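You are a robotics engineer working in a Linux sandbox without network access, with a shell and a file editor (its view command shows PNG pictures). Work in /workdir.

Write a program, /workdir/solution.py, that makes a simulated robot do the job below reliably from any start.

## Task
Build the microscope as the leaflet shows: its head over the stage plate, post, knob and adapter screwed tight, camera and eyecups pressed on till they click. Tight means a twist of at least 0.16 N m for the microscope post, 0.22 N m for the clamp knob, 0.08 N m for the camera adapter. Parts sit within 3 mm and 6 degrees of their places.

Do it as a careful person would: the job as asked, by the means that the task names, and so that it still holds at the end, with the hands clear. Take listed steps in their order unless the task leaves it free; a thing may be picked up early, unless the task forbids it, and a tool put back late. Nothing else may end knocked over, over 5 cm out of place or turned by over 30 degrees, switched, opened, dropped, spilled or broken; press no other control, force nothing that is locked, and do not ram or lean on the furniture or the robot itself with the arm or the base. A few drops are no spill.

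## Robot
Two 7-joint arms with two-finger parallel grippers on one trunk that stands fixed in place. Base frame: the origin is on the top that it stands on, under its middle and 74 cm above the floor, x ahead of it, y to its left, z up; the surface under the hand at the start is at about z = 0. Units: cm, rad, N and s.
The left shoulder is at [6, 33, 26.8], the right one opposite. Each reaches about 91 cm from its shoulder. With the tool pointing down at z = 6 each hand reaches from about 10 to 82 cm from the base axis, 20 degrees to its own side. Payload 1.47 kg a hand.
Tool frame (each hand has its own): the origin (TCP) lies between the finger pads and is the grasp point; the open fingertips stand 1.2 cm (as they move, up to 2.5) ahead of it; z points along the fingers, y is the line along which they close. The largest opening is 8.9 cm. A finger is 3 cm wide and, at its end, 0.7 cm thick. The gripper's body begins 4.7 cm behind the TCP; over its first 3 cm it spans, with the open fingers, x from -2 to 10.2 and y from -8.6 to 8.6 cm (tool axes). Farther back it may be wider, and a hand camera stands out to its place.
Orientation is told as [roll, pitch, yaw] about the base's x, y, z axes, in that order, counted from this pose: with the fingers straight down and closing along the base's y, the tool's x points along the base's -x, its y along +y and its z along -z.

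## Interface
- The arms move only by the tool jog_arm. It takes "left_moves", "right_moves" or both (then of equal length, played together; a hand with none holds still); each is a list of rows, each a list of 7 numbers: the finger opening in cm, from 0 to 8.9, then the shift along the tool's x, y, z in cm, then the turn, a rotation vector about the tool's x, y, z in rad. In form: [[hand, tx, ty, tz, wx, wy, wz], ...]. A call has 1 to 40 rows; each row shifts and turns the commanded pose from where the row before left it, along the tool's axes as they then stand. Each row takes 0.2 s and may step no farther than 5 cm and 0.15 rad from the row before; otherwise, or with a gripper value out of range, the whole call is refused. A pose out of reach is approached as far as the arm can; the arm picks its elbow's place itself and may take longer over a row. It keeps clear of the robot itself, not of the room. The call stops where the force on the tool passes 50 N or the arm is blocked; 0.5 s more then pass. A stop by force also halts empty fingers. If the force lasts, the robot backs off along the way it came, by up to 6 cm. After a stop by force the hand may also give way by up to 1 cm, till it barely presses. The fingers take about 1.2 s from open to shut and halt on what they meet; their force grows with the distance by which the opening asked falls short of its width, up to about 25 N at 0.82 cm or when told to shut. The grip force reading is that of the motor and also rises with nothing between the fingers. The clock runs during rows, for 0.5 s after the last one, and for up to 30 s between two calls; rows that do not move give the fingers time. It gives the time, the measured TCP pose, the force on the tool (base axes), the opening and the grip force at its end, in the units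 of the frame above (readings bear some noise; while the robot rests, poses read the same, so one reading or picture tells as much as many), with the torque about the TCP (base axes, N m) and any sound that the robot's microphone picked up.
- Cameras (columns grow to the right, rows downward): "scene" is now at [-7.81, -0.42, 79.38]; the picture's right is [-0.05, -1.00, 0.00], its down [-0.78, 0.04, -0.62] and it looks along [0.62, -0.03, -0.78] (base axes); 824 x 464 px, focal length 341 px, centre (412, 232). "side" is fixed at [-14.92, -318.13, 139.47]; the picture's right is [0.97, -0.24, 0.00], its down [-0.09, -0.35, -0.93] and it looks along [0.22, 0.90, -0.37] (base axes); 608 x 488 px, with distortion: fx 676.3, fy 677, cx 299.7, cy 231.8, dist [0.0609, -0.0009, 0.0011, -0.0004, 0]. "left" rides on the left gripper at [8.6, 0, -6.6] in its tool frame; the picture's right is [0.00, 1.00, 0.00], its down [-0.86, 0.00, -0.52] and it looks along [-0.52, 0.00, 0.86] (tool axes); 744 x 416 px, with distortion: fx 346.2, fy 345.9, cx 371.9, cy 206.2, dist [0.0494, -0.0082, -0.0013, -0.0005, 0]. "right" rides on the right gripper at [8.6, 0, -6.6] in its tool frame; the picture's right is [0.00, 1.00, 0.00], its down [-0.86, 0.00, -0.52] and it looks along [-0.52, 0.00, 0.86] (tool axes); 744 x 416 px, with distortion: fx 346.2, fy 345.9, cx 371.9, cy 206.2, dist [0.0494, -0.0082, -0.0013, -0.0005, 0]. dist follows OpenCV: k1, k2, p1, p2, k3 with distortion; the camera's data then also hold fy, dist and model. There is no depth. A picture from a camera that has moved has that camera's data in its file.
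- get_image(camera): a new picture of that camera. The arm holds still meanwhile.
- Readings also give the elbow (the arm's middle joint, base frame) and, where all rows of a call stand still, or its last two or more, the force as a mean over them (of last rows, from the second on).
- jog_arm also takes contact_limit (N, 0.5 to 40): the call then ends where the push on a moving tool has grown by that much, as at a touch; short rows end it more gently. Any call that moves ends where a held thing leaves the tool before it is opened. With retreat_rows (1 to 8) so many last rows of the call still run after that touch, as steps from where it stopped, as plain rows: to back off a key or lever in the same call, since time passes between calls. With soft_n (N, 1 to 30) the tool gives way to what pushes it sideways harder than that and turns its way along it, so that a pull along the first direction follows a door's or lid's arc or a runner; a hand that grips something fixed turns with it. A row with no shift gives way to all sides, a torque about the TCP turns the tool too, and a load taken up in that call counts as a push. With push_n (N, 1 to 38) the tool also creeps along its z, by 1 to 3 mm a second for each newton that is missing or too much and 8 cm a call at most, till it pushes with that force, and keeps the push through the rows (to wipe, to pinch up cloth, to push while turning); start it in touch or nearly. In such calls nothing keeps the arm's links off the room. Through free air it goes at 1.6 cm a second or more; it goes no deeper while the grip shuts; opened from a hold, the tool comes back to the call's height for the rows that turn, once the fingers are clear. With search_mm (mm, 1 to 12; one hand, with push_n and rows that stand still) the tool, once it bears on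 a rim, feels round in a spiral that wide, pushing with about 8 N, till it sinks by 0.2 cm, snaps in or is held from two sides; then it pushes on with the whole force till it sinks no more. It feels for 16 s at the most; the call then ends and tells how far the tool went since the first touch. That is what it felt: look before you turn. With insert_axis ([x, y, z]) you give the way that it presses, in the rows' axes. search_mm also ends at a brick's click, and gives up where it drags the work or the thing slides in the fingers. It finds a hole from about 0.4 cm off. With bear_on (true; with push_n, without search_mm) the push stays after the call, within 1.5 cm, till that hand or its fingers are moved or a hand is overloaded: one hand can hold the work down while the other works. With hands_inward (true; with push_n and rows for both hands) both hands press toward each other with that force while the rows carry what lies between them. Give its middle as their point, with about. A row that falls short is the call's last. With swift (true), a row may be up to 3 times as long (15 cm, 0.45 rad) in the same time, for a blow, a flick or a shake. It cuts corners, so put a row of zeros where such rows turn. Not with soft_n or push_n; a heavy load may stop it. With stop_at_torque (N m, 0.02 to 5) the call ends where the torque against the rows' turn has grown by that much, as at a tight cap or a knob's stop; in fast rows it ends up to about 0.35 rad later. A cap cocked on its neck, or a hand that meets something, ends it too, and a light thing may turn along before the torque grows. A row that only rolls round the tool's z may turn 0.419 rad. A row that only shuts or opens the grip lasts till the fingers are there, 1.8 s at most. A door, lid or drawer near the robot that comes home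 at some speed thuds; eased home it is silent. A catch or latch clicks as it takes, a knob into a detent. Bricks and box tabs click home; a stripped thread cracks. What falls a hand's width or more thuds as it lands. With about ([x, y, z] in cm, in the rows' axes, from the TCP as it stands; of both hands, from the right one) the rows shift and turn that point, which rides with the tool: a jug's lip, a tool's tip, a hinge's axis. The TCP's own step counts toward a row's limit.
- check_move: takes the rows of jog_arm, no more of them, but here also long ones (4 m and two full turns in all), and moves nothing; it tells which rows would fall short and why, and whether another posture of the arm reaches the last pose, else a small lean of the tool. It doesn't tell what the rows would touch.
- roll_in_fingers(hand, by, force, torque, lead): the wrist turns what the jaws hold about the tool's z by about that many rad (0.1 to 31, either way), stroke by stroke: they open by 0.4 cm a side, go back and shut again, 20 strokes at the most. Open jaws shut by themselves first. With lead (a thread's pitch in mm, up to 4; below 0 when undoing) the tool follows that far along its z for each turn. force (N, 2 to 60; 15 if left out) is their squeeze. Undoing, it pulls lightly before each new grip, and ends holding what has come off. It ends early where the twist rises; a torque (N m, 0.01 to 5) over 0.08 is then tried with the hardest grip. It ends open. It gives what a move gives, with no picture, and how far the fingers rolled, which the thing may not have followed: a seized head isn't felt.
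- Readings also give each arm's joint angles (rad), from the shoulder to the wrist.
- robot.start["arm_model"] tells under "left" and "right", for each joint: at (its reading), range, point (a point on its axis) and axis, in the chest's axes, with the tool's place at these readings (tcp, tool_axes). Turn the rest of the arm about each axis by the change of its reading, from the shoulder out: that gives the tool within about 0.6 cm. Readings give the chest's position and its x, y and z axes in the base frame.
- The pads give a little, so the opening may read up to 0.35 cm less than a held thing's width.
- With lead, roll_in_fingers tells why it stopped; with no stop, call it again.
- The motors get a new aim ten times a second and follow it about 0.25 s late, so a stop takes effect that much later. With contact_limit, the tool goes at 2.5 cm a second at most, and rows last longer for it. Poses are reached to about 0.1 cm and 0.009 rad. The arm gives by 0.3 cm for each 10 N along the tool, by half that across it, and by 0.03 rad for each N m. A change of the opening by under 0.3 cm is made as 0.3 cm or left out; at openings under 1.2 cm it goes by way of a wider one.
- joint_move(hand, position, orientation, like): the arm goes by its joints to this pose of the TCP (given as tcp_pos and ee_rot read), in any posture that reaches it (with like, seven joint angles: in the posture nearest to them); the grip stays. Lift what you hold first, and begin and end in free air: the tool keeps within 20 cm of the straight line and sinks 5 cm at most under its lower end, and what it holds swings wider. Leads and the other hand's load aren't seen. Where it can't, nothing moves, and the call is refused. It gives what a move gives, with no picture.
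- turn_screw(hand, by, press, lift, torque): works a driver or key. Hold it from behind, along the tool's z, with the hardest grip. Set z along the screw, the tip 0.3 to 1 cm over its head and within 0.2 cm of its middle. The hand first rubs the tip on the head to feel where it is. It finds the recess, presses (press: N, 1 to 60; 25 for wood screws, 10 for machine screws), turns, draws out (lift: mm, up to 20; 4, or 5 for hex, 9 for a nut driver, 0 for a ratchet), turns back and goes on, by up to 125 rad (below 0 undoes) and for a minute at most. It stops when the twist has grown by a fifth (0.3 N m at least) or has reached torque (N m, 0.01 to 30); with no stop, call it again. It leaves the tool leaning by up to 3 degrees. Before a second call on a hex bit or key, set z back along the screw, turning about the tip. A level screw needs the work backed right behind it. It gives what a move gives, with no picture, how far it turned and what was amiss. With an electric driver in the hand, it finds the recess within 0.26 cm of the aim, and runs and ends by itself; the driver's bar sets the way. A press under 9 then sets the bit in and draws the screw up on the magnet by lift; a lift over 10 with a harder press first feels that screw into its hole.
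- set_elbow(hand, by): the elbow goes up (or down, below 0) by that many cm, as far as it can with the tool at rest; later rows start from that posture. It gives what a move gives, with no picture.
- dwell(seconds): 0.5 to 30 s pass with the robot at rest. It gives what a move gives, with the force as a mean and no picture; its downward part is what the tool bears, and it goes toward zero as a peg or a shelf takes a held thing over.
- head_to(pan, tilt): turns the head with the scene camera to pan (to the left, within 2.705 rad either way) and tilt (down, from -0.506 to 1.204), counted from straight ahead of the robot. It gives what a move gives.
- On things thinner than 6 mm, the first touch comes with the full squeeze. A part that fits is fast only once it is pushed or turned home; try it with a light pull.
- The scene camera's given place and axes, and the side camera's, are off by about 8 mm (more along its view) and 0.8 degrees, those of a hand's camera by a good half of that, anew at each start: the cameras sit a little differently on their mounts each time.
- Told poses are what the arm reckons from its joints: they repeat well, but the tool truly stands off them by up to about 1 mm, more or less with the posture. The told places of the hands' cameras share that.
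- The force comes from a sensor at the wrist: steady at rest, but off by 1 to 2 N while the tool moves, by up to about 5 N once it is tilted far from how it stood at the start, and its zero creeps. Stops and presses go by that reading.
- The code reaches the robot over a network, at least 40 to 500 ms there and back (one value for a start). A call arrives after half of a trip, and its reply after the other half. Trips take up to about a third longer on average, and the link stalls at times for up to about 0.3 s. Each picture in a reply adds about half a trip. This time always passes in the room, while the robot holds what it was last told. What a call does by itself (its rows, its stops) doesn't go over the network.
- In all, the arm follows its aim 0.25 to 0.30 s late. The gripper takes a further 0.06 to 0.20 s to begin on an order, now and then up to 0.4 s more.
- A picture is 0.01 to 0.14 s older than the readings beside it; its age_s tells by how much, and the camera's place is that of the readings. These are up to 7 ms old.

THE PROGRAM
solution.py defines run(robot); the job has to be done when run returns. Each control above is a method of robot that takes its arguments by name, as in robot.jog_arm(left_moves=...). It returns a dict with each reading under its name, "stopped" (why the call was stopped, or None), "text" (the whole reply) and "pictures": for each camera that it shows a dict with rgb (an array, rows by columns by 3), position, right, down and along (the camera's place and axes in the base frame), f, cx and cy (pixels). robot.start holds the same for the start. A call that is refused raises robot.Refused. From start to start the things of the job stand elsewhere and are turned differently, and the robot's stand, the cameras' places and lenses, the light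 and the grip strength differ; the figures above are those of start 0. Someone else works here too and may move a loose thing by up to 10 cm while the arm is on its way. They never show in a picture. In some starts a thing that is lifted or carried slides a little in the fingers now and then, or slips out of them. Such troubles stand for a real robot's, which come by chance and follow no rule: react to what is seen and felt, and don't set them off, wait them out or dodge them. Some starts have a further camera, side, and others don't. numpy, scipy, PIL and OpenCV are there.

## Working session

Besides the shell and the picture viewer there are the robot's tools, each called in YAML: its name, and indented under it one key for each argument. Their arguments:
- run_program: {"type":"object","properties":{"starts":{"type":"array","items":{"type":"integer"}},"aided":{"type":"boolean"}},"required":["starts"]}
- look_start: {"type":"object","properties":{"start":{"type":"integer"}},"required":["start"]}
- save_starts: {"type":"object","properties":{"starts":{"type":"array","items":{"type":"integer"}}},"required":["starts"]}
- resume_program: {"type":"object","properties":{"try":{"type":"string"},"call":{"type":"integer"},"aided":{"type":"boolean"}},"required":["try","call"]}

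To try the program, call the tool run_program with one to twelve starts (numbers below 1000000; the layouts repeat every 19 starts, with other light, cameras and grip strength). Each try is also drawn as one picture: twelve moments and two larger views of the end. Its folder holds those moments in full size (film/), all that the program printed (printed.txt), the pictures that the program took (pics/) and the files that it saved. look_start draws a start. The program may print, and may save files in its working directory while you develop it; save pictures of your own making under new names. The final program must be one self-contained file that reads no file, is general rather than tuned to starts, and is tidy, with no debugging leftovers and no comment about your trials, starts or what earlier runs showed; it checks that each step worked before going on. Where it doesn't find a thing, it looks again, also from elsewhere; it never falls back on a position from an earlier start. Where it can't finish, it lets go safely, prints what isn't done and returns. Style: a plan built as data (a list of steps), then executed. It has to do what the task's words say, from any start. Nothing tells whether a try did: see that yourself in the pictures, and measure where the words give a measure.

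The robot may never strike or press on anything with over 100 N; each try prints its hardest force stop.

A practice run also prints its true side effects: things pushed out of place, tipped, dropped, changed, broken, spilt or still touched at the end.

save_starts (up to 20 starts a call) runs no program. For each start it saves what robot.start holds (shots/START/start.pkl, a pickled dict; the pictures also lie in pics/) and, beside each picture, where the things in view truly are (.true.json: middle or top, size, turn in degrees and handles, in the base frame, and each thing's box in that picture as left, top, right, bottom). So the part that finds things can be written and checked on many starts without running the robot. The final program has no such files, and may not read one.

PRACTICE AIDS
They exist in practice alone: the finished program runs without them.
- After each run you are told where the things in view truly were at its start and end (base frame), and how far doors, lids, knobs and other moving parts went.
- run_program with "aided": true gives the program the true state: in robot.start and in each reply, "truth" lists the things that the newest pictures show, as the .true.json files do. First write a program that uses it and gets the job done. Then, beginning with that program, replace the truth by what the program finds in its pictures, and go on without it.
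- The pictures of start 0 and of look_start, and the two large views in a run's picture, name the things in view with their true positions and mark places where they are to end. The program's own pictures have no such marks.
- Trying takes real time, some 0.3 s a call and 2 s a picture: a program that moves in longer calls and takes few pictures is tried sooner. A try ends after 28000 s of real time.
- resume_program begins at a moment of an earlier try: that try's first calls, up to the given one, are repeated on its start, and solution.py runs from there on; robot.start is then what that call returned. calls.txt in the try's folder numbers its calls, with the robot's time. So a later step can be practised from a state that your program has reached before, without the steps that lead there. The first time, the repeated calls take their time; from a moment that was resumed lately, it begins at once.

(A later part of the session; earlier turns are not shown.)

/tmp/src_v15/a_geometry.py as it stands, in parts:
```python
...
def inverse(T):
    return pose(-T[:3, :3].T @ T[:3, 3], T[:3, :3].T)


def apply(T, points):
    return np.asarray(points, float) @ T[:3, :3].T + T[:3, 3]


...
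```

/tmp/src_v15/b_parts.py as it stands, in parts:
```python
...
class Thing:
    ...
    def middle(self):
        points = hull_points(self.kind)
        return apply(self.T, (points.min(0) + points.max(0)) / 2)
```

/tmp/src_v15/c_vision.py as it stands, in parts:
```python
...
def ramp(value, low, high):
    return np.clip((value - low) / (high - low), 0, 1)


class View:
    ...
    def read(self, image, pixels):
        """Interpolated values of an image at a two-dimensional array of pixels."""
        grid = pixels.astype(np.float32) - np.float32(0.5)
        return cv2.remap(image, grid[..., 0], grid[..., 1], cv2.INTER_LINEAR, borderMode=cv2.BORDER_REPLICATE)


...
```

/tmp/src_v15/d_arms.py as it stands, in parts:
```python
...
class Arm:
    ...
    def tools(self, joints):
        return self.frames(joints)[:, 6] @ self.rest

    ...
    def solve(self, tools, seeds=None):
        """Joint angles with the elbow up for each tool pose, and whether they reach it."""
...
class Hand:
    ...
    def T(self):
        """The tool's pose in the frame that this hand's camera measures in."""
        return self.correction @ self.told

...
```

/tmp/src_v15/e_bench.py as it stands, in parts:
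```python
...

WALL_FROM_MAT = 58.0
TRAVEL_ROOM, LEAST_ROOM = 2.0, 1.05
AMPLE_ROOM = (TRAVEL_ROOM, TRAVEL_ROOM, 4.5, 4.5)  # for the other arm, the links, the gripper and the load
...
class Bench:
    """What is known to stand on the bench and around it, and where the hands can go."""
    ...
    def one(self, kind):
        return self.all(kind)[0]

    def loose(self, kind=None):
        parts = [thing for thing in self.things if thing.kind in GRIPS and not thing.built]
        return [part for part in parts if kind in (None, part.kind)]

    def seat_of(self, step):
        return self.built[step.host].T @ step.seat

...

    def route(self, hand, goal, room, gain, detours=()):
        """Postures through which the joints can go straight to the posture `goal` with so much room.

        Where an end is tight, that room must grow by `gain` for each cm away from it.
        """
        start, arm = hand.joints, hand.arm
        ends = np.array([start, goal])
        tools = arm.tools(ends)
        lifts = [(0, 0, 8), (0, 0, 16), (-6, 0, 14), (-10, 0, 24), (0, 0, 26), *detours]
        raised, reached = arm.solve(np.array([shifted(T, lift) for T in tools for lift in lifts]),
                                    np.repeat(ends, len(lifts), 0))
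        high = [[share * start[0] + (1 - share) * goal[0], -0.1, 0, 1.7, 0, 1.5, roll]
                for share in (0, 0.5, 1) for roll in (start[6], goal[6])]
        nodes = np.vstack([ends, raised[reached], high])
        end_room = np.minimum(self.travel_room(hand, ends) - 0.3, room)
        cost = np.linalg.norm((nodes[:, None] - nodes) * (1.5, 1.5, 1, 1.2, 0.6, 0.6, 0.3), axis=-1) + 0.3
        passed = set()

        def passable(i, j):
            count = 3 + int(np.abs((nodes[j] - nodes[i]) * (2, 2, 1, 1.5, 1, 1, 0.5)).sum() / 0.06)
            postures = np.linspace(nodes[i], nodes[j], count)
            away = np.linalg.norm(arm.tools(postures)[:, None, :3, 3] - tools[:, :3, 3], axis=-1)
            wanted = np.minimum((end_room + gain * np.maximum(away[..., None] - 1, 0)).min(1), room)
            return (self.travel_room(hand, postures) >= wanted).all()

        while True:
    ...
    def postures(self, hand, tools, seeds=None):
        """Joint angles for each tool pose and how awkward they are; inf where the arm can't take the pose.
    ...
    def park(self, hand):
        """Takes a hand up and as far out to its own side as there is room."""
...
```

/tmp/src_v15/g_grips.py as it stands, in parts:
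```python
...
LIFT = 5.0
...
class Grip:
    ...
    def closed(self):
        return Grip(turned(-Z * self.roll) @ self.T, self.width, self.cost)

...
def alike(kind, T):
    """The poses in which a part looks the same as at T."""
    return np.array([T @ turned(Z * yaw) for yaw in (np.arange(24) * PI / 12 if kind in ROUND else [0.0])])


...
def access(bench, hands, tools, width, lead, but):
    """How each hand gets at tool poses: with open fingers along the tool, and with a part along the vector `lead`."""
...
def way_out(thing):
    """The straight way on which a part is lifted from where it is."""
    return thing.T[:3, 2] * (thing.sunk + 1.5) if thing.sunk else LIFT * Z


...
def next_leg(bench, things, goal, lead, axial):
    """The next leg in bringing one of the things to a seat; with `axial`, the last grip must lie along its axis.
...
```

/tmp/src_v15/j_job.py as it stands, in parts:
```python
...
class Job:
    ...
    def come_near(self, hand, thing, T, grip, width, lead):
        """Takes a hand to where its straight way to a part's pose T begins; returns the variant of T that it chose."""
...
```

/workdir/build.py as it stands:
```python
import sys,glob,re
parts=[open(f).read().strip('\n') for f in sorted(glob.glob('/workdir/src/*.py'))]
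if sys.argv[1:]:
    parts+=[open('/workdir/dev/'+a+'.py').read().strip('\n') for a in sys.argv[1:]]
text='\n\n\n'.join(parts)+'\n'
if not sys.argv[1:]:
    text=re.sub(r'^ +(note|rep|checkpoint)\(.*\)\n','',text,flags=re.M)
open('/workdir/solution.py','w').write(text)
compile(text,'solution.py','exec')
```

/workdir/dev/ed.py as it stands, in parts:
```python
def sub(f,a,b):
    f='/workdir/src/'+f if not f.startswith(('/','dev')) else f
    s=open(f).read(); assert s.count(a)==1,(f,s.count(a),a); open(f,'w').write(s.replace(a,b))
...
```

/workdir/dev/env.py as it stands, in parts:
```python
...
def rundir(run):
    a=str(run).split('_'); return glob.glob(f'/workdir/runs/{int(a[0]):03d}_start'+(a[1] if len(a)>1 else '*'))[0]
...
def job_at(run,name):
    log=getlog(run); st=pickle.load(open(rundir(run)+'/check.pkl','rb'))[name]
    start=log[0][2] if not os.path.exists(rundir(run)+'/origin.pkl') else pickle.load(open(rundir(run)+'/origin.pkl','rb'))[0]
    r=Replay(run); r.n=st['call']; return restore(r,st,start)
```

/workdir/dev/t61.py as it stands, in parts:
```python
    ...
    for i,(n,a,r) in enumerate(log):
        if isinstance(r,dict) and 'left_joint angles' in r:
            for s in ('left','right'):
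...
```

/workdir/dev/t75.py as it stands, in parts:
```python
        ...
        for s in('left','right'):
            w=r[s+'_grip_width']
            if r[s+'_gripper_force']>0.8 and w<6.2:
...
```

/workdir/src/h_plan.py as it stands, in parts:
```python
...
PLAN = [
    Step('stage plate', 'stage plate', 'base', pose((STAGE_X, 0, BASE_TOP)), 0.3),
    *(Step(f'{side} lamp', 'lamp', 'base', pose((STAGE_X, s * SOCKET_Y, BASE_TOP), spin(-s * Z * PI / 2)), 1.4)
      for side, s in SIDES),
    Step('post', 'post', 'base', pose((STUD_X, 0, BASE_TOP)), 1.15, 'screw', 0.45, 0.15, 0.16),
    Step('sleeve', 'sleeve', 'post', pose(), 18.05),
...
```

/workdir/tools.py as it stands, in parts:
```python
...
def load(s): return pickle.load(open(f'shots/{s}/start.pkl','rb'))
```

```bash
cd /workdir && cp -r src /tmp/src_v15b && cat > /tmp/e.py <<'EOF'
exec(open('/workdir/dev/ed.py').read())
sub('e_bench.py',"WALL_FROM_MAT = 58.0\n","WALL_FROM_MAT, EDGE_FROM_MAT = 58.0, 21.0\n")
sub('e_bench.py',"""    def route(self, hand, goal, room, gain, detours=()):
""","""    def edge_risk(self, hand, joints):
        \"\"\"For each posture: how near the load hangs to the bench's far edge, from 0 to 1.\"\"\"
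        if not hand.load:
            return np.zeros(len(joints))
        places = (inverse(self.one('mat').T) @ hand.arm.tools(joints) @ inverse(hand.grip))[:, :3, 3]
        return ramp(EDGE_FROM_MAT - places[:, 0], 11, 2)

    def route(self, hand, goal, room, gain, detours=()):
""")
sub('e_bench.py',"""        Where an end is tight, that room must grow by `gain` for each cm away from it.
""","""        Where an end is tight, that room must grow by `gain` for each cm away from it. Loads keep off the far edge.
""")
sub('e_bench.py',"""        raised, reached = arm.solve(""","""        lifts += [(-10, 0, 2), (-10, 0, 9)] if self.edge_risk(hand, ends).any() else []
        raised, reached = arm.solve(""")
sub('e_bench.py',"""        passed = set()
""","""        risk, passed = self.edge_risk(hand, nodes), set()
        cost *= 1 + 2 * (risk[:, None] + risk)
""")
EOF
python3 /tmp/e.py && cat > dev/t80.py <<'EOF'
from env import *
import time
np.set_printoptions(precision=1,suppress=True,linewidth=220)
def note(*a): pass
new=Bench.edge_risk
def path(job,hand,leg,step,q0):
    out=[q0]; rd=hand.readings; rd[hand.side+'_joint angles']=list(q0)
    def sw(j,splits=3): out.append(np.array(j)); rd[hand.side+'_joint angles']=list(j)
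    hand.swing_to=sw
    try: job.come_near(hand,leg.thing,leg.T,hand.grip,hand.load_width,leg.T[:3,2]*step.lead if leg.in_seat else LIFT*Z)
    except NoWay: return None
    qs=np.vstack([np.linspace(a,b,12) for a,b in zip(out,out[1:])]) if len(out)>1 else np.array(out)
    P=(hand.arm.tools(qs)@inverse(hand.grip))[:,:3,3]; d=np.r_[0,np.linalg.norm(np.diff(P,axis=0),axis=1)]
    ahead=apply(inverse(job.bench.one('mat').T),P)[:,0]
    return len(out)-1,d.sum(),d[ahead>14].sum(),ahead.max(),(hand.arm.tools(np.array(out))@inverse(hand.grip))[:,:3,3]
for run in sys.argv[1:]:
    ck=pickle.load(open(rundir(run)+'/check.pkl','rb'))
    for step in PLAN:
        if not isinstance(step,Step) or step.name not in ck: continue
        job=job_at(run,step.name); b=job.bench
        things=b.loose(step.kind)
        if max(apply(inverse(b.one('mat').T),t.middle())[0] for t in things)<9 and not os.environ.get('ALL'): continue
        for h in job.hands:
            def sw(j,splits=3,h=h): h.readings[h.side+'_joint angles']=list(j)
            h.swing_to=sw
        for h in job.hands: b.park(h)
        goal=b.seat_of(step); leg=next_leg(b,things,goal,goal[:3,2]*step.lead,step.join=='screw')
        if not np.isfinite(leg.cost): continue
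        hand,thing=leg.hand,leg.thing
        [r]=access(b,[hand],alike(thing.kind,thing.T)@leg.grip.T,leg.grip.width,way_out(thing),[thing]); i=r.cost.argmin()
        hand.load,hand.grip,hand.load_width=thing,leg.grip.closed.T,leg.grip.width; hand.readings[hand.side+'_grip_width']=leg.grip.width
        res=[]
        for f in (lambda s,h,j: np.zeros(len(j)),new):
            Bench.edge_risk=f; res.append(path(job,hand,leg,step,r.shut_joints[i]))
        print(run,step.name,thing.kind,thing.middle(),*['none' if x is None else 'hops %d len %.0f near %.0f max %.1f |'%x[:4] for x in res],flush=True)
        if os.environ.get('V'):
            for x in res: print('    ',str(x[4]).replace('\n',''))
EOF
cd dev && V=1 python3 t80.py 064_187; (python3 t80.py 062_170 062_171 062_172 062_173 062_174 062_175 063_176 063_177 063_178 > /tmp/a.txt & python3 t80.py 063_179 063_180 063_181 064_183 064_184 064_185 064_186 064_188 > /tmp/b.txt; wait); cat /tmp/a.txt /tmp/b.txt
```

```text
064_187 left lamp lamp [65.8  9.   1.7] hops 4 len 50 near 0 max 13.2 | hops 4 len 55 near 0 max 13.1 |
     [[64.4  5.3  7.4] [64.4  5.3 15.4] [56.1 14.4 13.3] [39.5 27.6 14.3] [39.5 27.6  6.3]]
     [[64.4  5.3  7.4] [58.4  5.3 21.4] [53.1 13.6 16.2] [39.5 27.6 14.3] [39.5 27.6  6.3]]
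064_187 right lamp lamp [70.4 -6.2  0.7] hops 3 len 46 near 14 max 19.4 | hops 3 len 60 near 17 max 19.4 |
     [[ 70.8 -10.2   5.5] [ 64.8 -10.2  19.5] [ 54.  -28.8  14.3] [ 54.  -28.8   6.3]]
     [[ 70.8 -10.2   5.5] [ 60.8 -10.2  29.5] [ 54.  -28.8  14.3] [ 54.  -28.8   6.3]]
062_170 left lamp lamp [69.6 -1.9  1. ] hops 4 len 47 near 7 max 20.5 | hops 4 len 56 near 19 max 20.5 |
062_170 right lamp lamp [ 71.1 -17.7   0.9] hops 2 len 51 near 8 max 15.8 | hops 2 len 51 near 8 max 15.8 |
062_170 camera camera [70.3 15.3  1.9] hops 3 len 63 near 12 max 18.9 | hops 3 len 71 near 14 max 18.9 |
062_170 left eyecup eyecup [61.4 11.6  1.6] hops 4 len 66 near 36 max 22.1 | hops 4 len 66 near 36 max 22.1 |
062_171 stage plate stage plate [67.3 13.   0.9] hops 2 len 36 near 5 max 15.9 | hops 2 len 42 near 6 max 15.9 |
062_171 left lamp lamp [ 60.6 -39.6   1.5] hops 2 len 18 near 0 max 6.1 | hops 2 len 18 near 0 max 6.1 |
062_171 right lamp lamp [ 68.2 -27.    0.8] hops 3 len 36 near 30 max 16.7 | hops 3 len 63 near 7 max 16.3 |
062_171 clamp knob knob [68.3 24.2  0.8] hops 3 len 59 near 12 max 17.1 | hops 2 len 63 near 10 max 17.1 |
062_172 left lamp lamp [ 69.9 -15.8   0.8] hops 5 len 64 near 48 max 22.6 | hops 5 len 84 near 14 max 21.4 |
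062_172 camera adapter adapter [60.7 45.2  2.4] hops 3 len 57 near 0 max 9.4 | hops 3 len 57 near 0 max 9.4 |
062_172 camera camera [69.7 22.8  2. ] hops 3 len 50 near 23 max 18.8 | hops 4 len 50 near 17 max 18.3 |
062_172 left eyecup eyecup [62.2 32.   1.5] hops 4 len 64 near 34 max 20.6 | hops 4 len 64 near 34 max 20.6 |
062_173 stage plate stage plate [63.6 40.9  0.4] hops 3 len 61 near 0 max 12.6 | hops 3 len 61 near 0 max 12.6 |
062_173 left lamp lamp [ 68.2 -22.1   0.9] hops 3 len 25 near 15 max 15.7 | hops 3 len 34 near 4 max 15.6 |
062_173 right lamp lamp [ 66.2 -12.5   1.4] hops 3 len 44 near 24 max 14.8 | hops 4 len 43 near 8 max 14.4 |
062_173 sleeve sleeve [ 61.5 -13.4   6.3] hops 2 len 45 near 0 max 10.1 | hops 2 len 45 near 0 max 10.1 |
062_173 left eyecup eyecup [62.5 21.   1.5] hops 4 len 64 near 34 max 20.7 | hops 4 len 64 near 34 max 20.7 |
062_174 left lamp lamp [ 70.  -21.    0.9] hops 3 len 47 near 4 max 17.4 | hops 4 len 67 near 12 max 17.4 |
062_174 sleeve sleeve [ 61.2 -14.7   6.2] hops 2 len 45 near 0 max 9.8 | hops 2 len 45 near 0 max 9.8 |
062_174 clamp knob knob [70.4 19.6  0.9] hops 3 len 51 near 10 max 18.9 | hops 2 len 51 near 14 max 18.9 |
062_174 camera camera [70.3 -2.5  2. ] hops 3 len 36 near 22 max 19.4 | hops 3 len 36 near 17 max 18.9 |
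062_174 left eyecup eyecup [61.4 21.3  1.6] hops 4 len 64 near 33 max 20.7 | hops 4 len 64 near 33 max 20.7 |
062_175 left lamp lamp [66.  -3.6  1.4] hops 2 len 51 near 51 max 20.4 | hops 3 len 60 near 42 max 17.9 |
062_175 sleeve sleeve [ 60.6 -13.8   6.3] hops 2 len 44 near 0 max 9.1 | hops 2 len 44 near 0 max 9.1 |
062_175 clamp knob knob [67.1 22.   1.3] hops 3 len 50 near 4 max 15.3 | hops 3 len 51 near 5 max 15.3 |
062_175 camera adapter adapter [68.8 13.   2. ] hops 3 len 48 near 10 max 17.2 | hops 3 len 48 near 10 max 17.2 |
062_175 left eyecup eyecup [61.5 21.5  1.5] hops 4 len 67 near 37 max 22.3 | hops 4 len 67 near 37 max 22.3 |
063_176 left lamp lamp [ 66.9 -29.9   1.3] hops 3 len 20 near 0 max 12.1 | hops 3 len 34 near 0 max 12.1 |
063_176 right lamp lamp [ 62.7 -23.3   1.6] hops 3 len 58 near 0 max 11.1 | hops 3 len 58 near 0 max 11.1 |
063_176 camera adapter adapter [68.7 -7.   1.9] hops 3 len 35 near 15 max 17.4 | hops 3 len 35 near 15 max 17.4 |
063_176 left eyecup eyecup [54.5 11.5  1.6] hops 4 len 55 near 24 max 19.7 | hops 5 len 70 near 25 max 19.5 |
063_177 left lamp lamp [66.6  4.   1.5] hops 3 len 43 near 25 max 18.1 | hops 3 len 36 near 10 max 17.6 |
063_177 right lamp sleeve [ 61.6 -13.5   6.1] hops 3 len 64 near 0 max 10.1 | hops 3 len 64 near 0 max 10.1 |
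063_177 clamp knob knob [65.4 38.6  0.9] hops 3 len 61 near 0 max 13.9 | hops 3 len 66 near 0 max 13.9 |
063_177 camera adapter adapter [69.7 24.8  2. ] hops 3 len 56 near 25 max 18.9 | hops 3 len 59 near 14 max 18.2 |
063_177 left eyecup eyecup [61.4 21.4  1.7] hops 4 len 64 near 33 max 20.4 | hops 4 len 64 near 33 max 20.4 |
063_178 left lamp lamp [69.2 -1.3  1.2] hops 4 len 66 near 39 max 21.8 | hops 4 len 57 near 10 max 21.2 |
063_178 right lamp lamp [ 63.5 -21.2   1.5] hops 2 len 32 near 0 max 8.4 | hops 2 len 32 near 0 max 8.4 |
063_178 sleeve sleeve [ 62.7 -10.8   6.3] hops 2 len 44 near 0 max 11.0 | hops 2 len 43 near 0 max 11.0 |
063_178 camera adapter adapter [69.6 14.5  1.8] hops 3 len 49 near 12 max 18.2 | hops 3 len 49 near 12 max 18.2 |
063_178 camera camera [67.4 33.5  2.3] hops 2 len 55 near 18 max 15.8 | hops 3 len 60 near 4 max 15.7 |
063_178 left eyecup eyecup [54.7 21.6  1.6] hops 4 len 49 near 0 max 12.5 | hops 6 len 63 near 0 max 12.7 |
063_179 left lamp lamp [ 59.8 -34.3   1.6] hops 4 len 66 near 0 max 11.9 | hops 4 len 66 near 0 max 11.9 |
063_179 right lamp lamp [ 70.  -37.7   0.7] hops 3 len 88 near 40 max 18.8 | hops 3 len 99 near 12 max 18.1 |
063_179 camera adapter adapter [65.8 -9.5  2.6] none none
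063_179 camera camera [65.9 20.8  2.6] hops 3 len 59 near 27 max 16.5 | hops 2 len 56 near 0 max 14.2 |
063_179 left eyecup eyecup [54.6 11.5  1.5] hops 4 len 50 near 20 max 18.1 | hops 5 len 68 near 22 max 17.7 |
063_179 right eyecup eyecup [61.5 11.5  1.4] hops 4 len 68 near 0 max 12.4 | hops 4 len 68 near 0 max 12.4 |
063_180 left lamp lamp [62.2 -3.5  1.3] hops 3 len 53 near 0 max 12.8 | hops 3 len 61 near 0 max 11.9 |
063_180 right lamp lamp [ 62.2 -24.6   1.3] hops 4 len 52 near 20 max 17.9 | hops 5 len 54 near 8 max 17.1 |
063_180 sleeve sleeve [ 56.2 -15.9   6.2] hops 2 len 45 near 0 max 9.8 | hops 2 len 45 near 0 max 9.8 |
063_180 clamp knob knob [65.   7.3  0.8] hops 2 len 44 near 14 max 18.5 | hops 2 len 44 near 14 max 18.5 |
063_180 left eyecup eyecup [56.5 21.4  1.5] hops 4 len 57 near 3 max 14.1 | hops 4 len 64 near 33 max 20.0 |
063_181 left lamp lamp [ 57.3 -28.9   1.6] hops 3 len 83 near 0 max 11.2 | hops 3 len 83 near 0 max 11.2 |
063_181 right lamp lamp [ 67.2 -30.2   1.3] hops 2 len 19 near 0 max 12.0 | hops 2 len 19 near 0 max 12.0 |
063_181 clamp knob knob [68.2 11.   1. ] hops 2 len 44 near 10 max 16.6 | hops 2 len 44 near 10 max 16.6 |
063_181 camera adapter adapter [68.7  3.1  2. ] hops 3 len 35 near 15 max 17.4 | hops 3 len 35 near 15 max 17.4 |
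063_181 left eyecup eyecup [61.4 21.5  1.6] hops 4 len 65 near 34 max 21.0 | hops 4 len 65 near 34 max 21.0 |
063_181 right eyecup eyecup [61.4 21.4  1.5] hops 4 len 68 near 37 max 20.9 | hops 4 len 68 near 37 max 20.9 |
064_183 left lamp lamp [ 67.7 -32.5   1.4] hops 5 len 81 near 43 max 21.7 | hops 4 len 81 near 17 max 19.8 |
064_183 camera camera [70.  22.7  1.9] hops 3 len 55 near 23 max 18.6 | hops 3 len 72 near 14 max 18.5 |
064_183 left eyecup eyecup [54.7 16.5  1.5] hops 4 len 45 near 24 max 19.5 | hops 5 len 73 near 28 max 20.5 |
064_183 right eyecup eyecup [61.5 16.5  1.6] hops 4 len 55 near 40 max 22.8 | hops 5 len 66 near 13 max 15.1 |
064_184 left lamp lamp [67.6 -7.   0.7] hops 3 len 53 near 28 max 15.7 | hops 4 len 56 near 3 max 15.1 |
064_184 camera adapter adapter [68.9 16.   1.9] hops 3 len 56 near 25 max 18.0 | hops 3 len 70 near 12 max 17.4 |
064_184 camera camera [60.9 23.8  2.7] hops 2 len 60 near 0 max 11.4 | hops 2 len 60 near 0 max 11.4 |
064_184 left eyecup eyecup [61.4 11.6  1.6] hops 4 len 41 near 26 max 21.0 | hops 4 len 67 near 38 max 22.9 |
064_185 left lamp lamp [ 37.2 -26.1   1.4] hops 3 len 109 near 0 max 11.0 | hops 3 len 109 near 0 max 11.0 |
064_185 right lamp lamp [71.1  7.8  0.9] hops 3 len 54 near 50 max 20.3 | hops 3 len 78 near 42 max 17.8 |
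064_185 clamp knob knob [68.2 20.4  0.8] hops 3 len 50 near 8 max 16.8 | hops 2 len 50 near 10 max 16.8 |
064_185 camera camera [68.6 29.5  1.9] hops 2 len 68 near 15 max 17.0 | hops 3 len 58 near 8 max 17.0 |
064_185 left eyecup eyecup [61.5 21.5  1.5] hops 4 len 65 near 34 max 21.2 | hops 4 len 65 near 34 max 21.2 |
064_186 left lamp lamp [65.4 -6.7  0.8] hops 3 len 51 near 25 max 21.9 | hops 3 len 61 near 13 max 21.6 |
064_186 camera adapter adapter [62.  27.2  2.4] hops 3 len 53 near 4 max 14.7 | hops 3 len 53 near 1 max 14.7 |
064_186 camera camera [64.1 17.6  2. ] hops 3 len 50 near 12 max 17.5 | hops 3 len 51 near 12 max 17.5 |
064_186 left eyecup eyecup [56.5 21.5  1.5] hops 4 len 57 near 4 max 14.2 | hops 4 len 64 near 31 max 19.8 |
064_188 left lamp lamp [ 69.3 -26.7   1.2] hops 3 len 29 near 8 max 14.2 | hops 3 len 36 near 0 max 14.1 |
064_188 clamp knob knob [70.  -7.6  0.8] hops 3 len 43 near 14 max 18.4 | hops 3 len 43 near 14 max 18.4 |
064_188 camera camera [64.6 19.8  2.6] hops 2 len 58 near 19 max 15.2 | hops 2 len 55 near 0 max 13.1 |
064_188 left eyecup eyecup [61.5 11.4  1.6] hops 4 len 40 near 26 max 20.6 | hops 4 len 66 near 36 max 22.1 |
```

```bash
cd /workdir && cp /tmp/src_v15b/*.py src/ && cat > /tmp/e.py <<'EOF'
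exec(open('/workdir/dev/ed.py').read())
sub('e_bench.py',"WALL_FROM_MAT = 58.0\n","WALL_FROM_MAT, EDGE_FROM_MAT = 58.0, 21.0\n")
sub('e_bench.py',"""    def route(self, hand, goal, room, gain, detours=()):
""","""    def edge_risk(self, hand, postures):
        \"\"\"For the way between each two postures: for how many cm the load hangs near the bench's far edge.\"\"\"
        ways = np.linspace(postures[:, None], postures, 8)
        loads = inverse(self.one('mat').T) @ hand.arm.tools(ways.reshape(-1, 7)) @ inverse(hand.grip)
        places = loads[:, :3, 3].reshape(*ways.shape[:3], 3)
        near = ramp(EDGE_FROM_MAT - places[..., 0] - 0.1 * places[..., 2], 7, 0)
        return (np.linalg.norm(np.diff(places, axis=0), axis=-1) * (near[1:] + near[:-1]) / 2).sum(0)

    def route(self, hand, goal, room, gain, detours=()):
""")
sub('e_bench.py',"""        Where an end is tight, that room must grow by `gain` for each cm away from it.
""","""        Where an end is tight, that room must grow by `gain` for each cm away from it. Loads keep off the far edge.
""")
sub('e_bench.py',"""        raised, reached = arm.solve(""","""        lifts += [(-9, 0, 1), (-9, 0, 8)] if hand.load else []
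        raised, reached = arm.solve(""")
sub('e_bench.py',"""        passed = set()
""","""        cost += 0.12 * self.edge_risk(hand, nodes) if hand.load else 0
        passed = set()
""")
EOF
python3 /tmp/e.py && cat > /tmp/e2.py <<'EOF'
s=open('/workdir/dev/t80.py').read()
s=s.replace("new=Bench.edge_risk","new=Bench.route; ns=dict(globals()); exec(open('/tmp/src_v15b/e_bench.py').read(),ns); old=ns['Bench'].route")
s=s.replace("for f in (lambda s,h,j: np.zeros(len(j)),new):","for f in (old,new):").replace("Bench.edge_risk=f","Bench.route=f")
s=s.replace("d[ahead>14].sum()","(d*ramp(21-ahead-0.1*P[:,2],7,0)).sum()")
open('/workdir/dev/t80.py','w').write(s)
EOF
python3 /tmp/e2.py; cd dev && V=1 python3 t80.py 064_187; (python3 t80.py 062_170 062_171 062_172 062_173 062_174 062_175 063_176 063_177 063_178 > /tmp/a.txt & python3 t80.py 063_179 063_180 063_181 064_183 064_184 064_185 064_186 064_188 > /tmp/b.txt; wait); cat /tmp/a.txt /tmp/b.txt | python3 -c "
import sys,re,numpy as np
R=[];
for l in sys.stdin:
    m=re.findall(r'hops (\d+) len (\d+) near (\d+) max (\S+)',l)
    if len(m)==2:
        a=np.array(m,float); R.append(a)
        if abs(a[0,2]-a[1,2])>3 or abs(a[0,1]-a[1,1])>12: print(l.strip())
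    else: print(l.strip())
print(np.mean(R,0))"
```

```text
064_187 left lamp lamp [65.8  9.   1.7] hops 4 len 50 near 0 max 13.2 | hops 4 len 50 near 0 max 13.2 |
     [[64.4  5.3  7.4] [64.4  5.3 15.4] [56.1 14.4 13.3] [39.5 27.6 14.3] [39.5 27.6  6.3]]
     [[64.4  5.3  7.4] [64.4  5.3 15.4] [56.1 14.4 13.3] [39.5 27.6 14.3] [39.5 27.6  6.3]]
064_187 right lamp lamp [70.4 -6.2  0.7] hops 3 len 46 near 8 max 19.4 | hops 3 len 46 near 8 max 19.4 |
     [[ 70.8 -10.2   5.5] [ 64.8 -10.2  19.5] [ 54.  -28.8  14.3] [ 54.  -28.8   6.3]]
     [[ 70.8 -10.2   5.5] [ 64.8 -10.2  19.5] [ 54.  -28.8  14.3] [ 54.  -28.8   6.3]]
062_170 left eyecup eyecup [61.4 11.6  1.6] hops 4 len 66 near 33 max 22.1 | hops 5 len 75 near 4 max 14.9 |
062_171 right lamp lamp [ 68.2 -27.    0.8] hops 3 len 36 near 13 max 16.7 | hops 3 len 48 near 5 max 16.3 |
062_172 left lamp lamp [ 69.9 -15.8   0.8] hops 5 len 64 near 45 max 22.6 | hops 4 len 69 near 11 max 21.4 |
062_172 camera camera [69.7 22.8  2. ] hops 3 len 50 near 18 max 18.8 | hops 4 len 50 near 11 max 18.3 |
062_172 left eyecup eyecup [62.2 32.   1.5] hops 4 len 64 near 30 max 20.6 | hops 4 len 60 near 1 max 13.6 |
062_173 left lamp lamp [ 68.2 -22.1   0.9] hops 3 len 25 near 5 max 15.7 | hops 3 len 34 near 1 max 15.6 |
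062_173 right lamp lamp [ 66.2 -12.5   1.4] hops 3 len 44 near 8 max 14.8 | hops 4 len 48 near 3 max 14.4 |
062_173 left eyecup eyecup [62.5 21.   1.5] hops 4 len 64 near 30 max 20.7 | hops 5 len 73 near 2 max 14.5 |
062_174 camera camera [70.3 -2.5  2. ] hops 3 len 36 near 19 max 19.4 | hops 3 len 36 near 13 max 18.9 |
062_174 left eyecup eyecup [61.4 21.3  1.6] hops 4 len 64 near 30 max 20.7 | hops 4 len 46 near 7 max 14.1 |
062_175 left lamp lamp [66.  -3.6  1.4] hops 2 len 51 near 38 max 20.4 | hops 4 len 70 near 3 max 15.8 |
062_175 left eyecup eyecup [61.5 21.5  1.5] hops 4 len 67 near 34 max 22.3 | hops 5 len 63 near 1 max 13.0 |
063_176 left eyecup eyecup [54.5 11.5  1.6] hops 4 len 55 near 21 max 19.7 | hops 7 len 79 near 1 max 12.7 |
063_177 left lamp lamp [66.6  4.   1.5] hops 3 len 43 near 17 max 18.1 | hops 3 len 36 near 4 max 17.6 |
063_177 camera adapter adapter [69.7 24.8  2. ] hops 3 len 56 near 20 max 18.9 | hops 3 len 53 near 6 max 18.2 |
063_177 left eyecup eyecup [61.4 21.4  1.7] hops 4 len 64 near 29 max 20.4 | hops 4 len 66 near 3 max 14.6 |
063_178 left lamp lamp [69.2 -1.3  1.2] hops 4 len 66 near 37 max 21.8 | hops 4 len 56 near 7 max 21.2 |
063_178 camera camera [67.4 33.5  2.3] hops 2 len 55 near 7 max 15.8 | hops 3 len 59 near 2 max 15.7 |
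063_179 right lamp lamp [ 70.  -37.7   0.7] hops 3 len 88 near 25 max 18.8 | hops 3 len 99 near 9 max 18.1 |
063_179 camera adapter adapter [65.8 -9.5  2.6] none none
063_179 camera camera [65.9 20.8  2.6] hops 3 len 59 near 16 max 16.5 | hops 2 len 56 near 0 max 14.2 |
063_179 left eyecup eyecup [54.6 11.5  1.5] hops 4 len 50 near 15 max 18.1 | hops 5 len 49 near 1 max 12.6 |
063_180 right lamp lamp [ 62.2 -24.6   1.3] hops 4 len 52 near 13 max 17.9 | hops 4 len 51 near 1 max 17.1 |
063_180 clamp knob knob [65.   7.3  0.8] hops 2 len 44 near 8 max 18.5 | hops 3 len 48 near 4 max 18.5 |
063_181 left eyecup eyecup [61.4 21.5  1.6] hops 4 len 65 near 31 max 21.0 | hops 4 len 46 near 7 max 14.3 |
063_181 right eyecup eyecup [61.4 21.4  1.5] hops 4 len 68 near 32 max 20.9 | hops 5 len 77 near 2 max 13.9 |
064_183 left lamp lamp [ 67.7 -32.5   1.4] hops 5 len 81 near 39 max 21.7 | hops 4 len 81 near 13 max 19.8 |
064_183 camera camera [70.  22.7  1.9] hops 3 len 55 near 15 max 18.6 | hops 3 len 64 near 3 max 18.5 |
064_183 left eyecup eyecup [54.7 16.5  1.5] hops 4 len 45 near 19 max 19.5 | hops 6 len 79 near 1 max 12.6 |
064_183 right eyecup eyecup [61.5 16.5  1.6] hops 4 len 55 near 39 max 22.8 | hops 6 len 80 near 1 max 12.6 |
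064_184 left lamp lamp [67.6 -7.   0.7] hops 3 len 53 near 12 max 15.7 | hops 3 len 53 near 2 max 15.1 |
064_184 camera adapter adapter [68.9 16.   1.9] hops 3 len 56 near 17 max 18.0 | hops 3 len 62 near 4 max 17.4 |
064_184 left eyecup eyecup [61.4 11.6  1.6] hops 4 len 41 near 22 max 21.0 | hops 5 len 75 near 5 max 15.5 |
064_185 right lamp lamp [71.1  7.8  0.9] hops 3 len 54 near 40 max 20.3 | hops 4 len 87 near 2 max 17.8 |
064_185 camera camera [68.6 29.5  1.9] hops 2 len 68 near 8 max 17.0 | hops 3 len 58 near 4 max 17.0 |
064_185 left eyecup eyecup [61.5 21.5  1.5] hops 4 len 65 near 31 max 21.2 | hops 5 len 63 near 0 max 12.8 |
064_186 left lamp lamp [65.4 -6.7  0.8] hops 3 len 51 near 22 max 21.9 | hops 3 len 61 near 11 max 21.6 |
064_188 clamp knob knob [70.  -7.6  0.8] hops 3 len 43 near 8 max 18.4 | hops 3 len 47 near 4 max 18.4 |
064_188 camera camera [64.6 19.8  2.6] hops 2 len 58 near 11 max 15.2 | hops 2 len 55 near 0 max 13.1 |
064_188 left eyecup eyecup [61.5 11.4  1.6] hops 4 len 40 near 21 max 20.6 | hops 5 len 74 near 4 max 14.9 |
[[ 3.12658228 52.82278481 12.07594937 16.45443038]
 [ 3.37974684 55.7721519   3.01265823 14.85189873]]
```

```bash
cd /workdir && python3 build.py && python3 dev/lint.py; md5sum solution.py; rm -rf /tmp/src_v16; cp -r src /tmp/src_v16; cp solution.py /tmp/solution_v16.py; grep -n "note(\|rep(\|checkpoint\|pickle\|open(" solution.py | head
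```

```text
unused global _
UNDEFINED move {'stride'}
2597 lines; 0 over 120
f201b95bef46cb17cdf21d3f0e0695c0  solution.py
```

run_program:
  starts: [189,190,191,192,193,194]

```text
start 189: the program ran to its end; ended at 1374 s after 661 calls; force stops 0; side effects: none; picture: runs/065_start189/film.png
truly, at the start (base frame, cm): stage plate middle [40.2, 19.9, 1.1], turned 106.0 degrees; spot lamp middle [71.1, -17.8, 0.8], turned 92.0 degrees; spot lamp middle [69.7, -2.1, 0.8], turned -56.0 degrees; spacer sleeve middle [58.2, -22.6, 6.2], turned 88.0 degrees; focus arm middle [45.9, -23.5, 3.7], turned 90.0 degrees; microscope head middle [43.1, -37.8, 6.6], turned -20.0 degrees; eyepiece middle [41.5, 11.5, 3.2], turned 90.0 degrees; eyepiece middle [48.0, 11.5, 3.2], turned 90.0 degrees; microscope post middle [51.3, 5.1, 2.4], turned 90.0 degrees; clamp knob middle [60.4, 19.1, 1.7], turned 142.0 degrees; eyecup middle [54.7, 11.5, 1.5], turned 90.0 degrees; eyecup middle [61.5, 11.5, 1.5], turned 90.0 degrees; camera adapter middle [56.6, 29.9, 1.9], turned 168.0 degrees; microscope camera middle [70.3, 15.1, 1.9], turned 120.0 degrees; microscope base middle [51.5, -8.0, 2.2], turned 90.0 degrees; work tray middle [51.5, -8.0, 1.1], turned 90.0 degrees
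truly, at the end (base frame, cm): stage plate middle [51.9, -8.0, 2.7], turned 123.0 degrees; spot lamp middle [52.0, -12.9, 6.1], turned 90.0 degrees; spot lamp middle [52.0, -3.0, 6.1], turned -90.0 degrees; spacer sleeve middle [43.6, -7.9, 7.8], turned 74.0 degrees; focus arm middle [48.4, -8.0, 16.3], turned 89.0 degrees; microscope head middle [54.1, -8.1, 17.0], turned 91.0 degrees; eyepiece middle [59.3, -11.1, 22.4], turned 122.0 degrees; eyepiece middle [59.2, -4.9, 22.3], turned 101.0 degrees; microscope post middle [43.6, -8.0, 11.4], turned 59.0 degrees; clamp knob middle [43.6, -8.0, 20.2], turned 94.0 degrees; eyecup middle [61.1, -4.9, 24.2], turned 87.0 degrees; eyecup middle [61.3, -11.1, 24.1], turned 115.0 degrees; camera adapter middle [51.9, -8.1, 21.8], turned 169.0 degrees; microscope camera middle [51.9, -8.1, 24.8], turned -15.0 degrees
Setback with the stage plate: the left hand finds no way with the stage plate.
The microscope is built.

start 190: the program ran to its end; ended at 1519 s after 726 calls; force stops 0; side effects: none; picture: runs/065_start190/film.png
truly, at the start (base frame, cm): stage plate middle [67.4, 12.9, 0.9], turned -157.0 degrees; spot lamp middle [68.2, -27.0, 0.9], turned -13.0 degrees; spot lamp middle [60.7, -39.5, 1.2], turned 28.0 degrees; spacer sleeve middle [59.1, -22.6, 6.2], turned -30.0 degrees; focus arm middle [45.9, -23.5, 3.7], turned 90.0 degrees; microscope head middle [44.5, -36.9, 6.6], turned -65.0 degrees; eyepiece middle [40.3, 10.8, 3.2], turned -22.0 degrees; eyepiece middle [46.2, 10.5, 3.2], turned 128.0 degrees; microscope post middle [51.3, 5.1, 2.4], turned 90.0 degrees; clamp knob middle [68.4, 24.2, 1.0], turned 25.0 degrees; eyecup middle [54.7, 11.5, 1.5], turned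 90.0 degrees; eyecup middle [60.2, 12.1, 1.5], turned 13.0 degrees; camera adapter middle [48.1, 18.5, 2.6], turned -3.0 degrees; microscope camera middle [52.1, 30.3, 1.9], turned 86.0 degrees; microscope leaflet middle [25.8, -18.7, 13.3], turned 90.0 degrees; microscope base middle [51.5, -8.0, 2.2], turned 90.0 degrees
truly, at the end (base frame, cm): stage plate middle [52.0, -8.0, 2.7], turned 171.0 degrees; spot lamp middle [52.0, -13.0, 6.1], turned 90.0 degrees; spot lamp middle [52.1, -3.1, 6.1], turned -90.0 degrees; spacer sleeve middle [43.6, -7.9, 7.8], turned -62.0 degrees; focus arm middle [48.4, -8.0, 16.3], turned 89.0 degrees; microscope head middle [54.1, -8.1, 17.0], turned 90.0 degrees; eyepiece middle [59.3, -11.2, 22.3], turned 33.0 degrees; eyepiece middle [59.2, -5.0, 22.3], turned 150.0 degrees; microscope post middle [43.6, -8.0, 11.4], turned 86.0 degrees; clamp knob middle [43.6, -8.0, 20.2], turned -45.0 degrees; eyecup middle [61.1, -5.0, 24.2], turned 79.0 degrees; eyecup middle [61.2, -11.2, 24.2], turned 56.0 degrees; camera adapter middle [51.9, -8.1, 21.8], turned 28.0 degrees; microscope camera middle [51.9, -8.1, 24.8], turned -49.0 degrees
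Setback with the left lamp: the right hand finds no way with the lamp.
Setback with the focus arm: it does not sit right.
The microscope is built.

start 191: the program ran to its end; ended at 1652 s after 810 calls; force stops 0; side effects: none; picture: runs/065_start191/film.png
truly, at the start (base frame, cm): stage plate middle [42.6, 41.4, 1.1], turned -178.0 degrees; spot lamp middle [70.0, -15.4, 0.8], turned -66.0 degrees; spot lamp middle [56.5, -11.7, 1.5], turned -142.0 degrees; spacer sleeve middle [60.3, -2.1, 6.2], turned -84.0 degrees; focus arm middle [45.9, -3.5, 3.7], turned 90.0 degrees; microscope head middle [43.9, -17.3, 6.6], turned 76.0 degrees; eyepiece middle [41.5, 31.5, 3.2], turned 90.0 degrees; eyepiece middle [48.0, 31.5, 3.2], turned 90.0 degrees; microscope post middle [51.3, 25.2, 2.4], turned 90.0 degrees; clamp knob middle [50.2, 52.4, 1.0], turned -83.0 degrees; eyecup middle [54.7, 31.5, 1.5], turned 90.0 degrees; eyecup middle [62.2, 32.2, 1.5], turned -11.0 degrees; camera adapter middle [60.7, 45.4, 2.3], turned -131.0 degrees; microscope camera middle [69.7, 23.0, 1.9], turned -49.0 degrees; microscope base middle [51.5, 12.0, 2.2], turned 90.0 degrees; work tray middle [51.5, 12.0, 1.1], turned 90.0 degrees
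truly, at the end (base frame, cm): stage plate middle [52.0, 12.0, 2.7], turned 137.0 degrees; spot lamp middle [52.1, 16.9, 6.1], turned -90.0 degrees; spot lamp middle [52.0, 7.0, 6.1], turned 90.0 degrees; spacer sleeve middle [43.7, 12.0, 7.8], turned -175.0 degrees; focus arm middle [48.5, 12.0, 16.3], turned 90.0 degrees; microscope head middle [54.2, 12.0, 17.0], turned 89.0 degrees; eyepiece middle [59.3, 15.1, 22.3], turned 71.0 degrees; eyepiece middle [59.3, 8.9, 22.4], turned 41.0 degrees; microscope post middle [43.6, 12.0, 11.4], turned -117.0 degrees; clamp knob middle [43.6, 12.0, 20.2], turned -163.0 degrees; eyecup middle [61.2, 15.0, 24.2], turned 79.0 degrees; eyecup middle [61.2, 8.9, 24.2], turned -51.0 degrees; camera adapter middle [52.0, 12.1, 21.8], turned 140.0 degrees; microscope camera middle [52.0, 12.1, 24.8], turned -92.0 degrees
Setback with the post: the fingers missed the post.
Setback with the post: the fingers missed the post.
Setback with the post: the post does not go in.
The microscope is built.

start 192: the program ran to its end; ended at 1672 s after 772 calls; force stops 0; side effects: none; picture: runs/065_start192/film.png
truly, at the start (base frame, cm): stage plate middle [63.6, 40.8, 0.4], turned -37.0 degrees; spot lamp middle [68.2, -22.1, 0.8], turned 145.0 degrees; spot lamp middle [66.4, -12.6, 1.4], turned 153.0 degrees; spacer sleeve middle [61.5, -13.5, 6.2], turned 90.0 degrees; focus arm middle [45.9, -13.5, 3.7], turned 90.0 degrees; microscope head middle [44.0, -25.3, 6.6], turned -17.0 degrees; eyepiece middle [41.5, 21.5, 3.2], turned 90.0 degrees; eyepiece middle [48.0, 21.5, 3.2], turned 90.0 degrees; microscope post middle [51.3, 15.2, 2.4], turned 90.0 degrees; clamp knob middle [42.2, 37.4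, 1.0], turned -158.0 degrees; eyecup middle [54.7, 21.5, 1.5], turned 90.0 degrees; eyecup middle [62.5, 21.0, 1.5], turned 121.0 degrees; camera adapter middle [59.6, 28.2, 2.6], turned 67.0 degrees; microscope camera middle [43.3, 27.9, 2.6], turned -70.0 degrees; microscope base middle [51.5, 2.0, 2.2], turned 90.0 degrees; work tray middle [51.5, 2.0, 1.1], turned 90.0 degrees
truly, at the end (base frame, cm): stage plate middle [52.0, 2.0, 2.7], turned -38.0 degrees; spot lamp middle [52.1, 6.9, 6.1], turned -90.0 degrees; spot lamp middle [52.0, -3.0, 6.1], turned 90.0 degrees; spacer sleeve middle [43.7, 2.0, 7.8], turned 121.0 degrees; focus arm middle [48.5, 2.0, 16.3], turned 90.0 degrees; microscope head middle [54.2, 2.0, 17.0], turned 90.0 degrees; eyepiece middle [59.3, -1.1, 22.3], turned -158.0 degrees; eyepiece middle [59.3, 5.1, 22.3], turned 144.0 degrees; microscope post middle [43.7, 2.0, 11.4], turned -104.0 degrees; clamp knob middle [43.7, 2.0, 20.2], turned 77.0 degrees; eyecup middle [61.2, -1.1, 24.2], turned 102.0 degrees; eyecup middle [61.2, 5.1, 24.2], turned 115.0 degrees; camera adapter middle [52.0, 2.0, 21.8], turned 96.0 degrees; microscope camera middle [52.0, 2.0, 24.8], turned -42.0 degrees
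Setback with the focus arm: the focus arm has slipped.
Setback with the right eyepiece: the eyepiece is not seen between the fingers.
The microscope is built.

start 193: the program ran to its end; ended at 1497 s after 707 calls; force stops 0; side effects: none; picture: runs/065_start193/film.png
truly, at the start (base frame, cm): stage plate middle [29.9, 30.9, 0.4], turned 142.0 degrees; spot lamp middle [54.2, -29.8, 1.6], turned 82.0 degrees; spot lamp middle [70.1, -20.8, 0.8], turned 1.0 degrees; spacer sleeve middle [61.2, -14.5, 6.2], turned 48.0 degrees; focus arm middle [45.9, -13.5, 3.7], turned 90.0 degrees; microscope head middle [41.7, -26.6, 6.6], turned 4.0 degrees; eyepiece middle [41.5, 21.5, 3.2], turned 90.0 degrees; eyepiece middle [48.0, 21.5, 3.2], turned 90.0 degrees; microscope post middle [51.3, 15.1, 2.4], turned 90.0 degrees; clamp knob middle [70.4, 19.9, 1.0], turned 26.0 degrees; eyecup middle [53.3, 21.5, 1.5], turned 86.0 degrees; eyecup middle [61.5, 21.5, 1.5], turned 90.0 degrees; camera adapter middle [47.0, 38.3, 1.9], turned -86.0 degrees; microscope camera middle [70.3, -2.3, 1.9], turned -92.0 degrees; microscope base middle [51.5, 2.0, 2.2], turned 90.0 degrees; work tray middle [51.5, 2.0, 1.1], turned 90.0 degrees
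truly, at the end (base frame, cm): stage plate middle [51.7, 1.5, 2.7], turned 110.0 degrees; spot lamp middle [51.4, -3.5, 6.1], turned 87.0 degrees; spot lamp middle [52.0, 6.4, 6.1], turned -93.0 degrees; spacer sleeve middle [43.3, 1.8, 7.8], turned 92.0 degrees; focus arm middle [48.1, 1.7, 16.3], turned 88.0 degrees; microscope head middle [53.8, 1.5, 17.0], turned 87.0 degrees; eyepiece middle [58.7, -1.9, 22.3], turned -158.0 degrees; eyepiece middle [59.1, 4.3, 22.3], turned 138.0 degrees; microscope post middle [43.3, 1.9, 11.4], turned 59.0 degrees; clamp knob middle [43.3, 1.9, 20.2], turned 10.0 degrees; eyecup middle [60.6, -2.0, 24.2], turned 100.0 degrees; eyecup middle [61.0, 4.2, 24.2], turned 88.0 degrees; camera adapter middle [51.6, 1.6, 21.8], turned -74.0 degrees; microscope camera middle [51.6, 1.6, 24.8], turned -107.0 degrees
truly, parts that move: postal box inner wall turns from 90 (shut) to 0 (open) degrees: 0 at the start, 0 to 0 on the way, 0 at the end; postal box front wall turns from 90 (shut) to 0 (open) degrees: -0 at the start, -0 to -0 on the way, -0 at the end
Setback with the focus arm: it does not sit right.
The microscope is built.

start 194: the program ran to its end; ended at 1806 s after 799 calls; force stops 0; side effects: none; picture: runs/065_start194/film.png
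truly, at the start (base frame, cm): stage plate middle [45.2, 32.5, 1.1], turned 130.0 degrees; spot lamp middle [56.4, -23.5, 1.5], turned -53.0 degrees; spot lamp middle [65.9, -3.7, 1.5], turned -39.0 degrees; spacer sleeve middle [60.6, -13.8, 6.2], turned 102.0 degrees; focus arm middle [45.9, -13.5, 3.7], turned 90.0 degrees; microscope head middle [45.2, -24.2, 6.6], turned 90.0 degrees; eyepiece middle [41.5, 21.5, 3.2], turned 90.0 degrees; eyepiece middle [48.0, 21.5, 3.2], turned 90.0 degrees; microscope post middle [51.3, 15.2, 2.4], turned 90.0 degrees; clamp knob middle [67.1, 22.1, 1.4], turned 10.0 degrees; eyecup middle [54.7, 21.5, 1.5], turned 90.0 degrees; eyecup middle [61.5, 21.5, 1.5], turned 90.0 degrees; camera adapter middle [68.8, 13.1, 1.9], turned -106.0 degrees; microscope camera middle [53.1, 35.4, 2.3], turned -84.0 degrees; microscope leaflet middle [20.7, 3.4, 13.3], turned 82.0 degrees; microscope base middle [51.5, 2.0, 2.2], turned 90.0 degrees
truly, at the end (base frame, cm): stage plate middle [51.8, 1.9, 2.7], turned 100.0 degrees; spot lamp middle [51.8, -3.1, 6.1], turned 91.0 degrees; spot lamp middle [51.7, 6.8, 6.1], turned -89.0 degrees; spacer sleeve middle [43.4, 1.7, 7.8], turned 151.0 degrees; focus arm middle [48.2, 1.8, 16.3], turned 90.0 degrees; microscope head middle [54.0, 1.8, 17.0], turned 91.0 degrees; eyepiece middle [59.0, 5.0, 22.4], turned -53.0 degrees; eyepiece middle [59.1, -1.2, 22.4], turned 131.0 degrees; microscope post middle [43.4, 1.7, 11.4], turned 153.0 degrees; clamp knob middle [43.4, 1.7, 20.2], turned 160.0 degrees; eyecup middle [61.0, -1.1, 24.2], turned 114.0 degrees; eyecup middle [60.9, 5.0, 24.2], turned 92.0 degrees; camera adapter middle [51.8, 1.8, 21.8], turned -105.0 degrees; microscope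 camera middle [51.8, 1.8, 24.8], turned -137.0 degrees
Setback with the focus arm: the focus arm has slipped.
The microscope is built.
```

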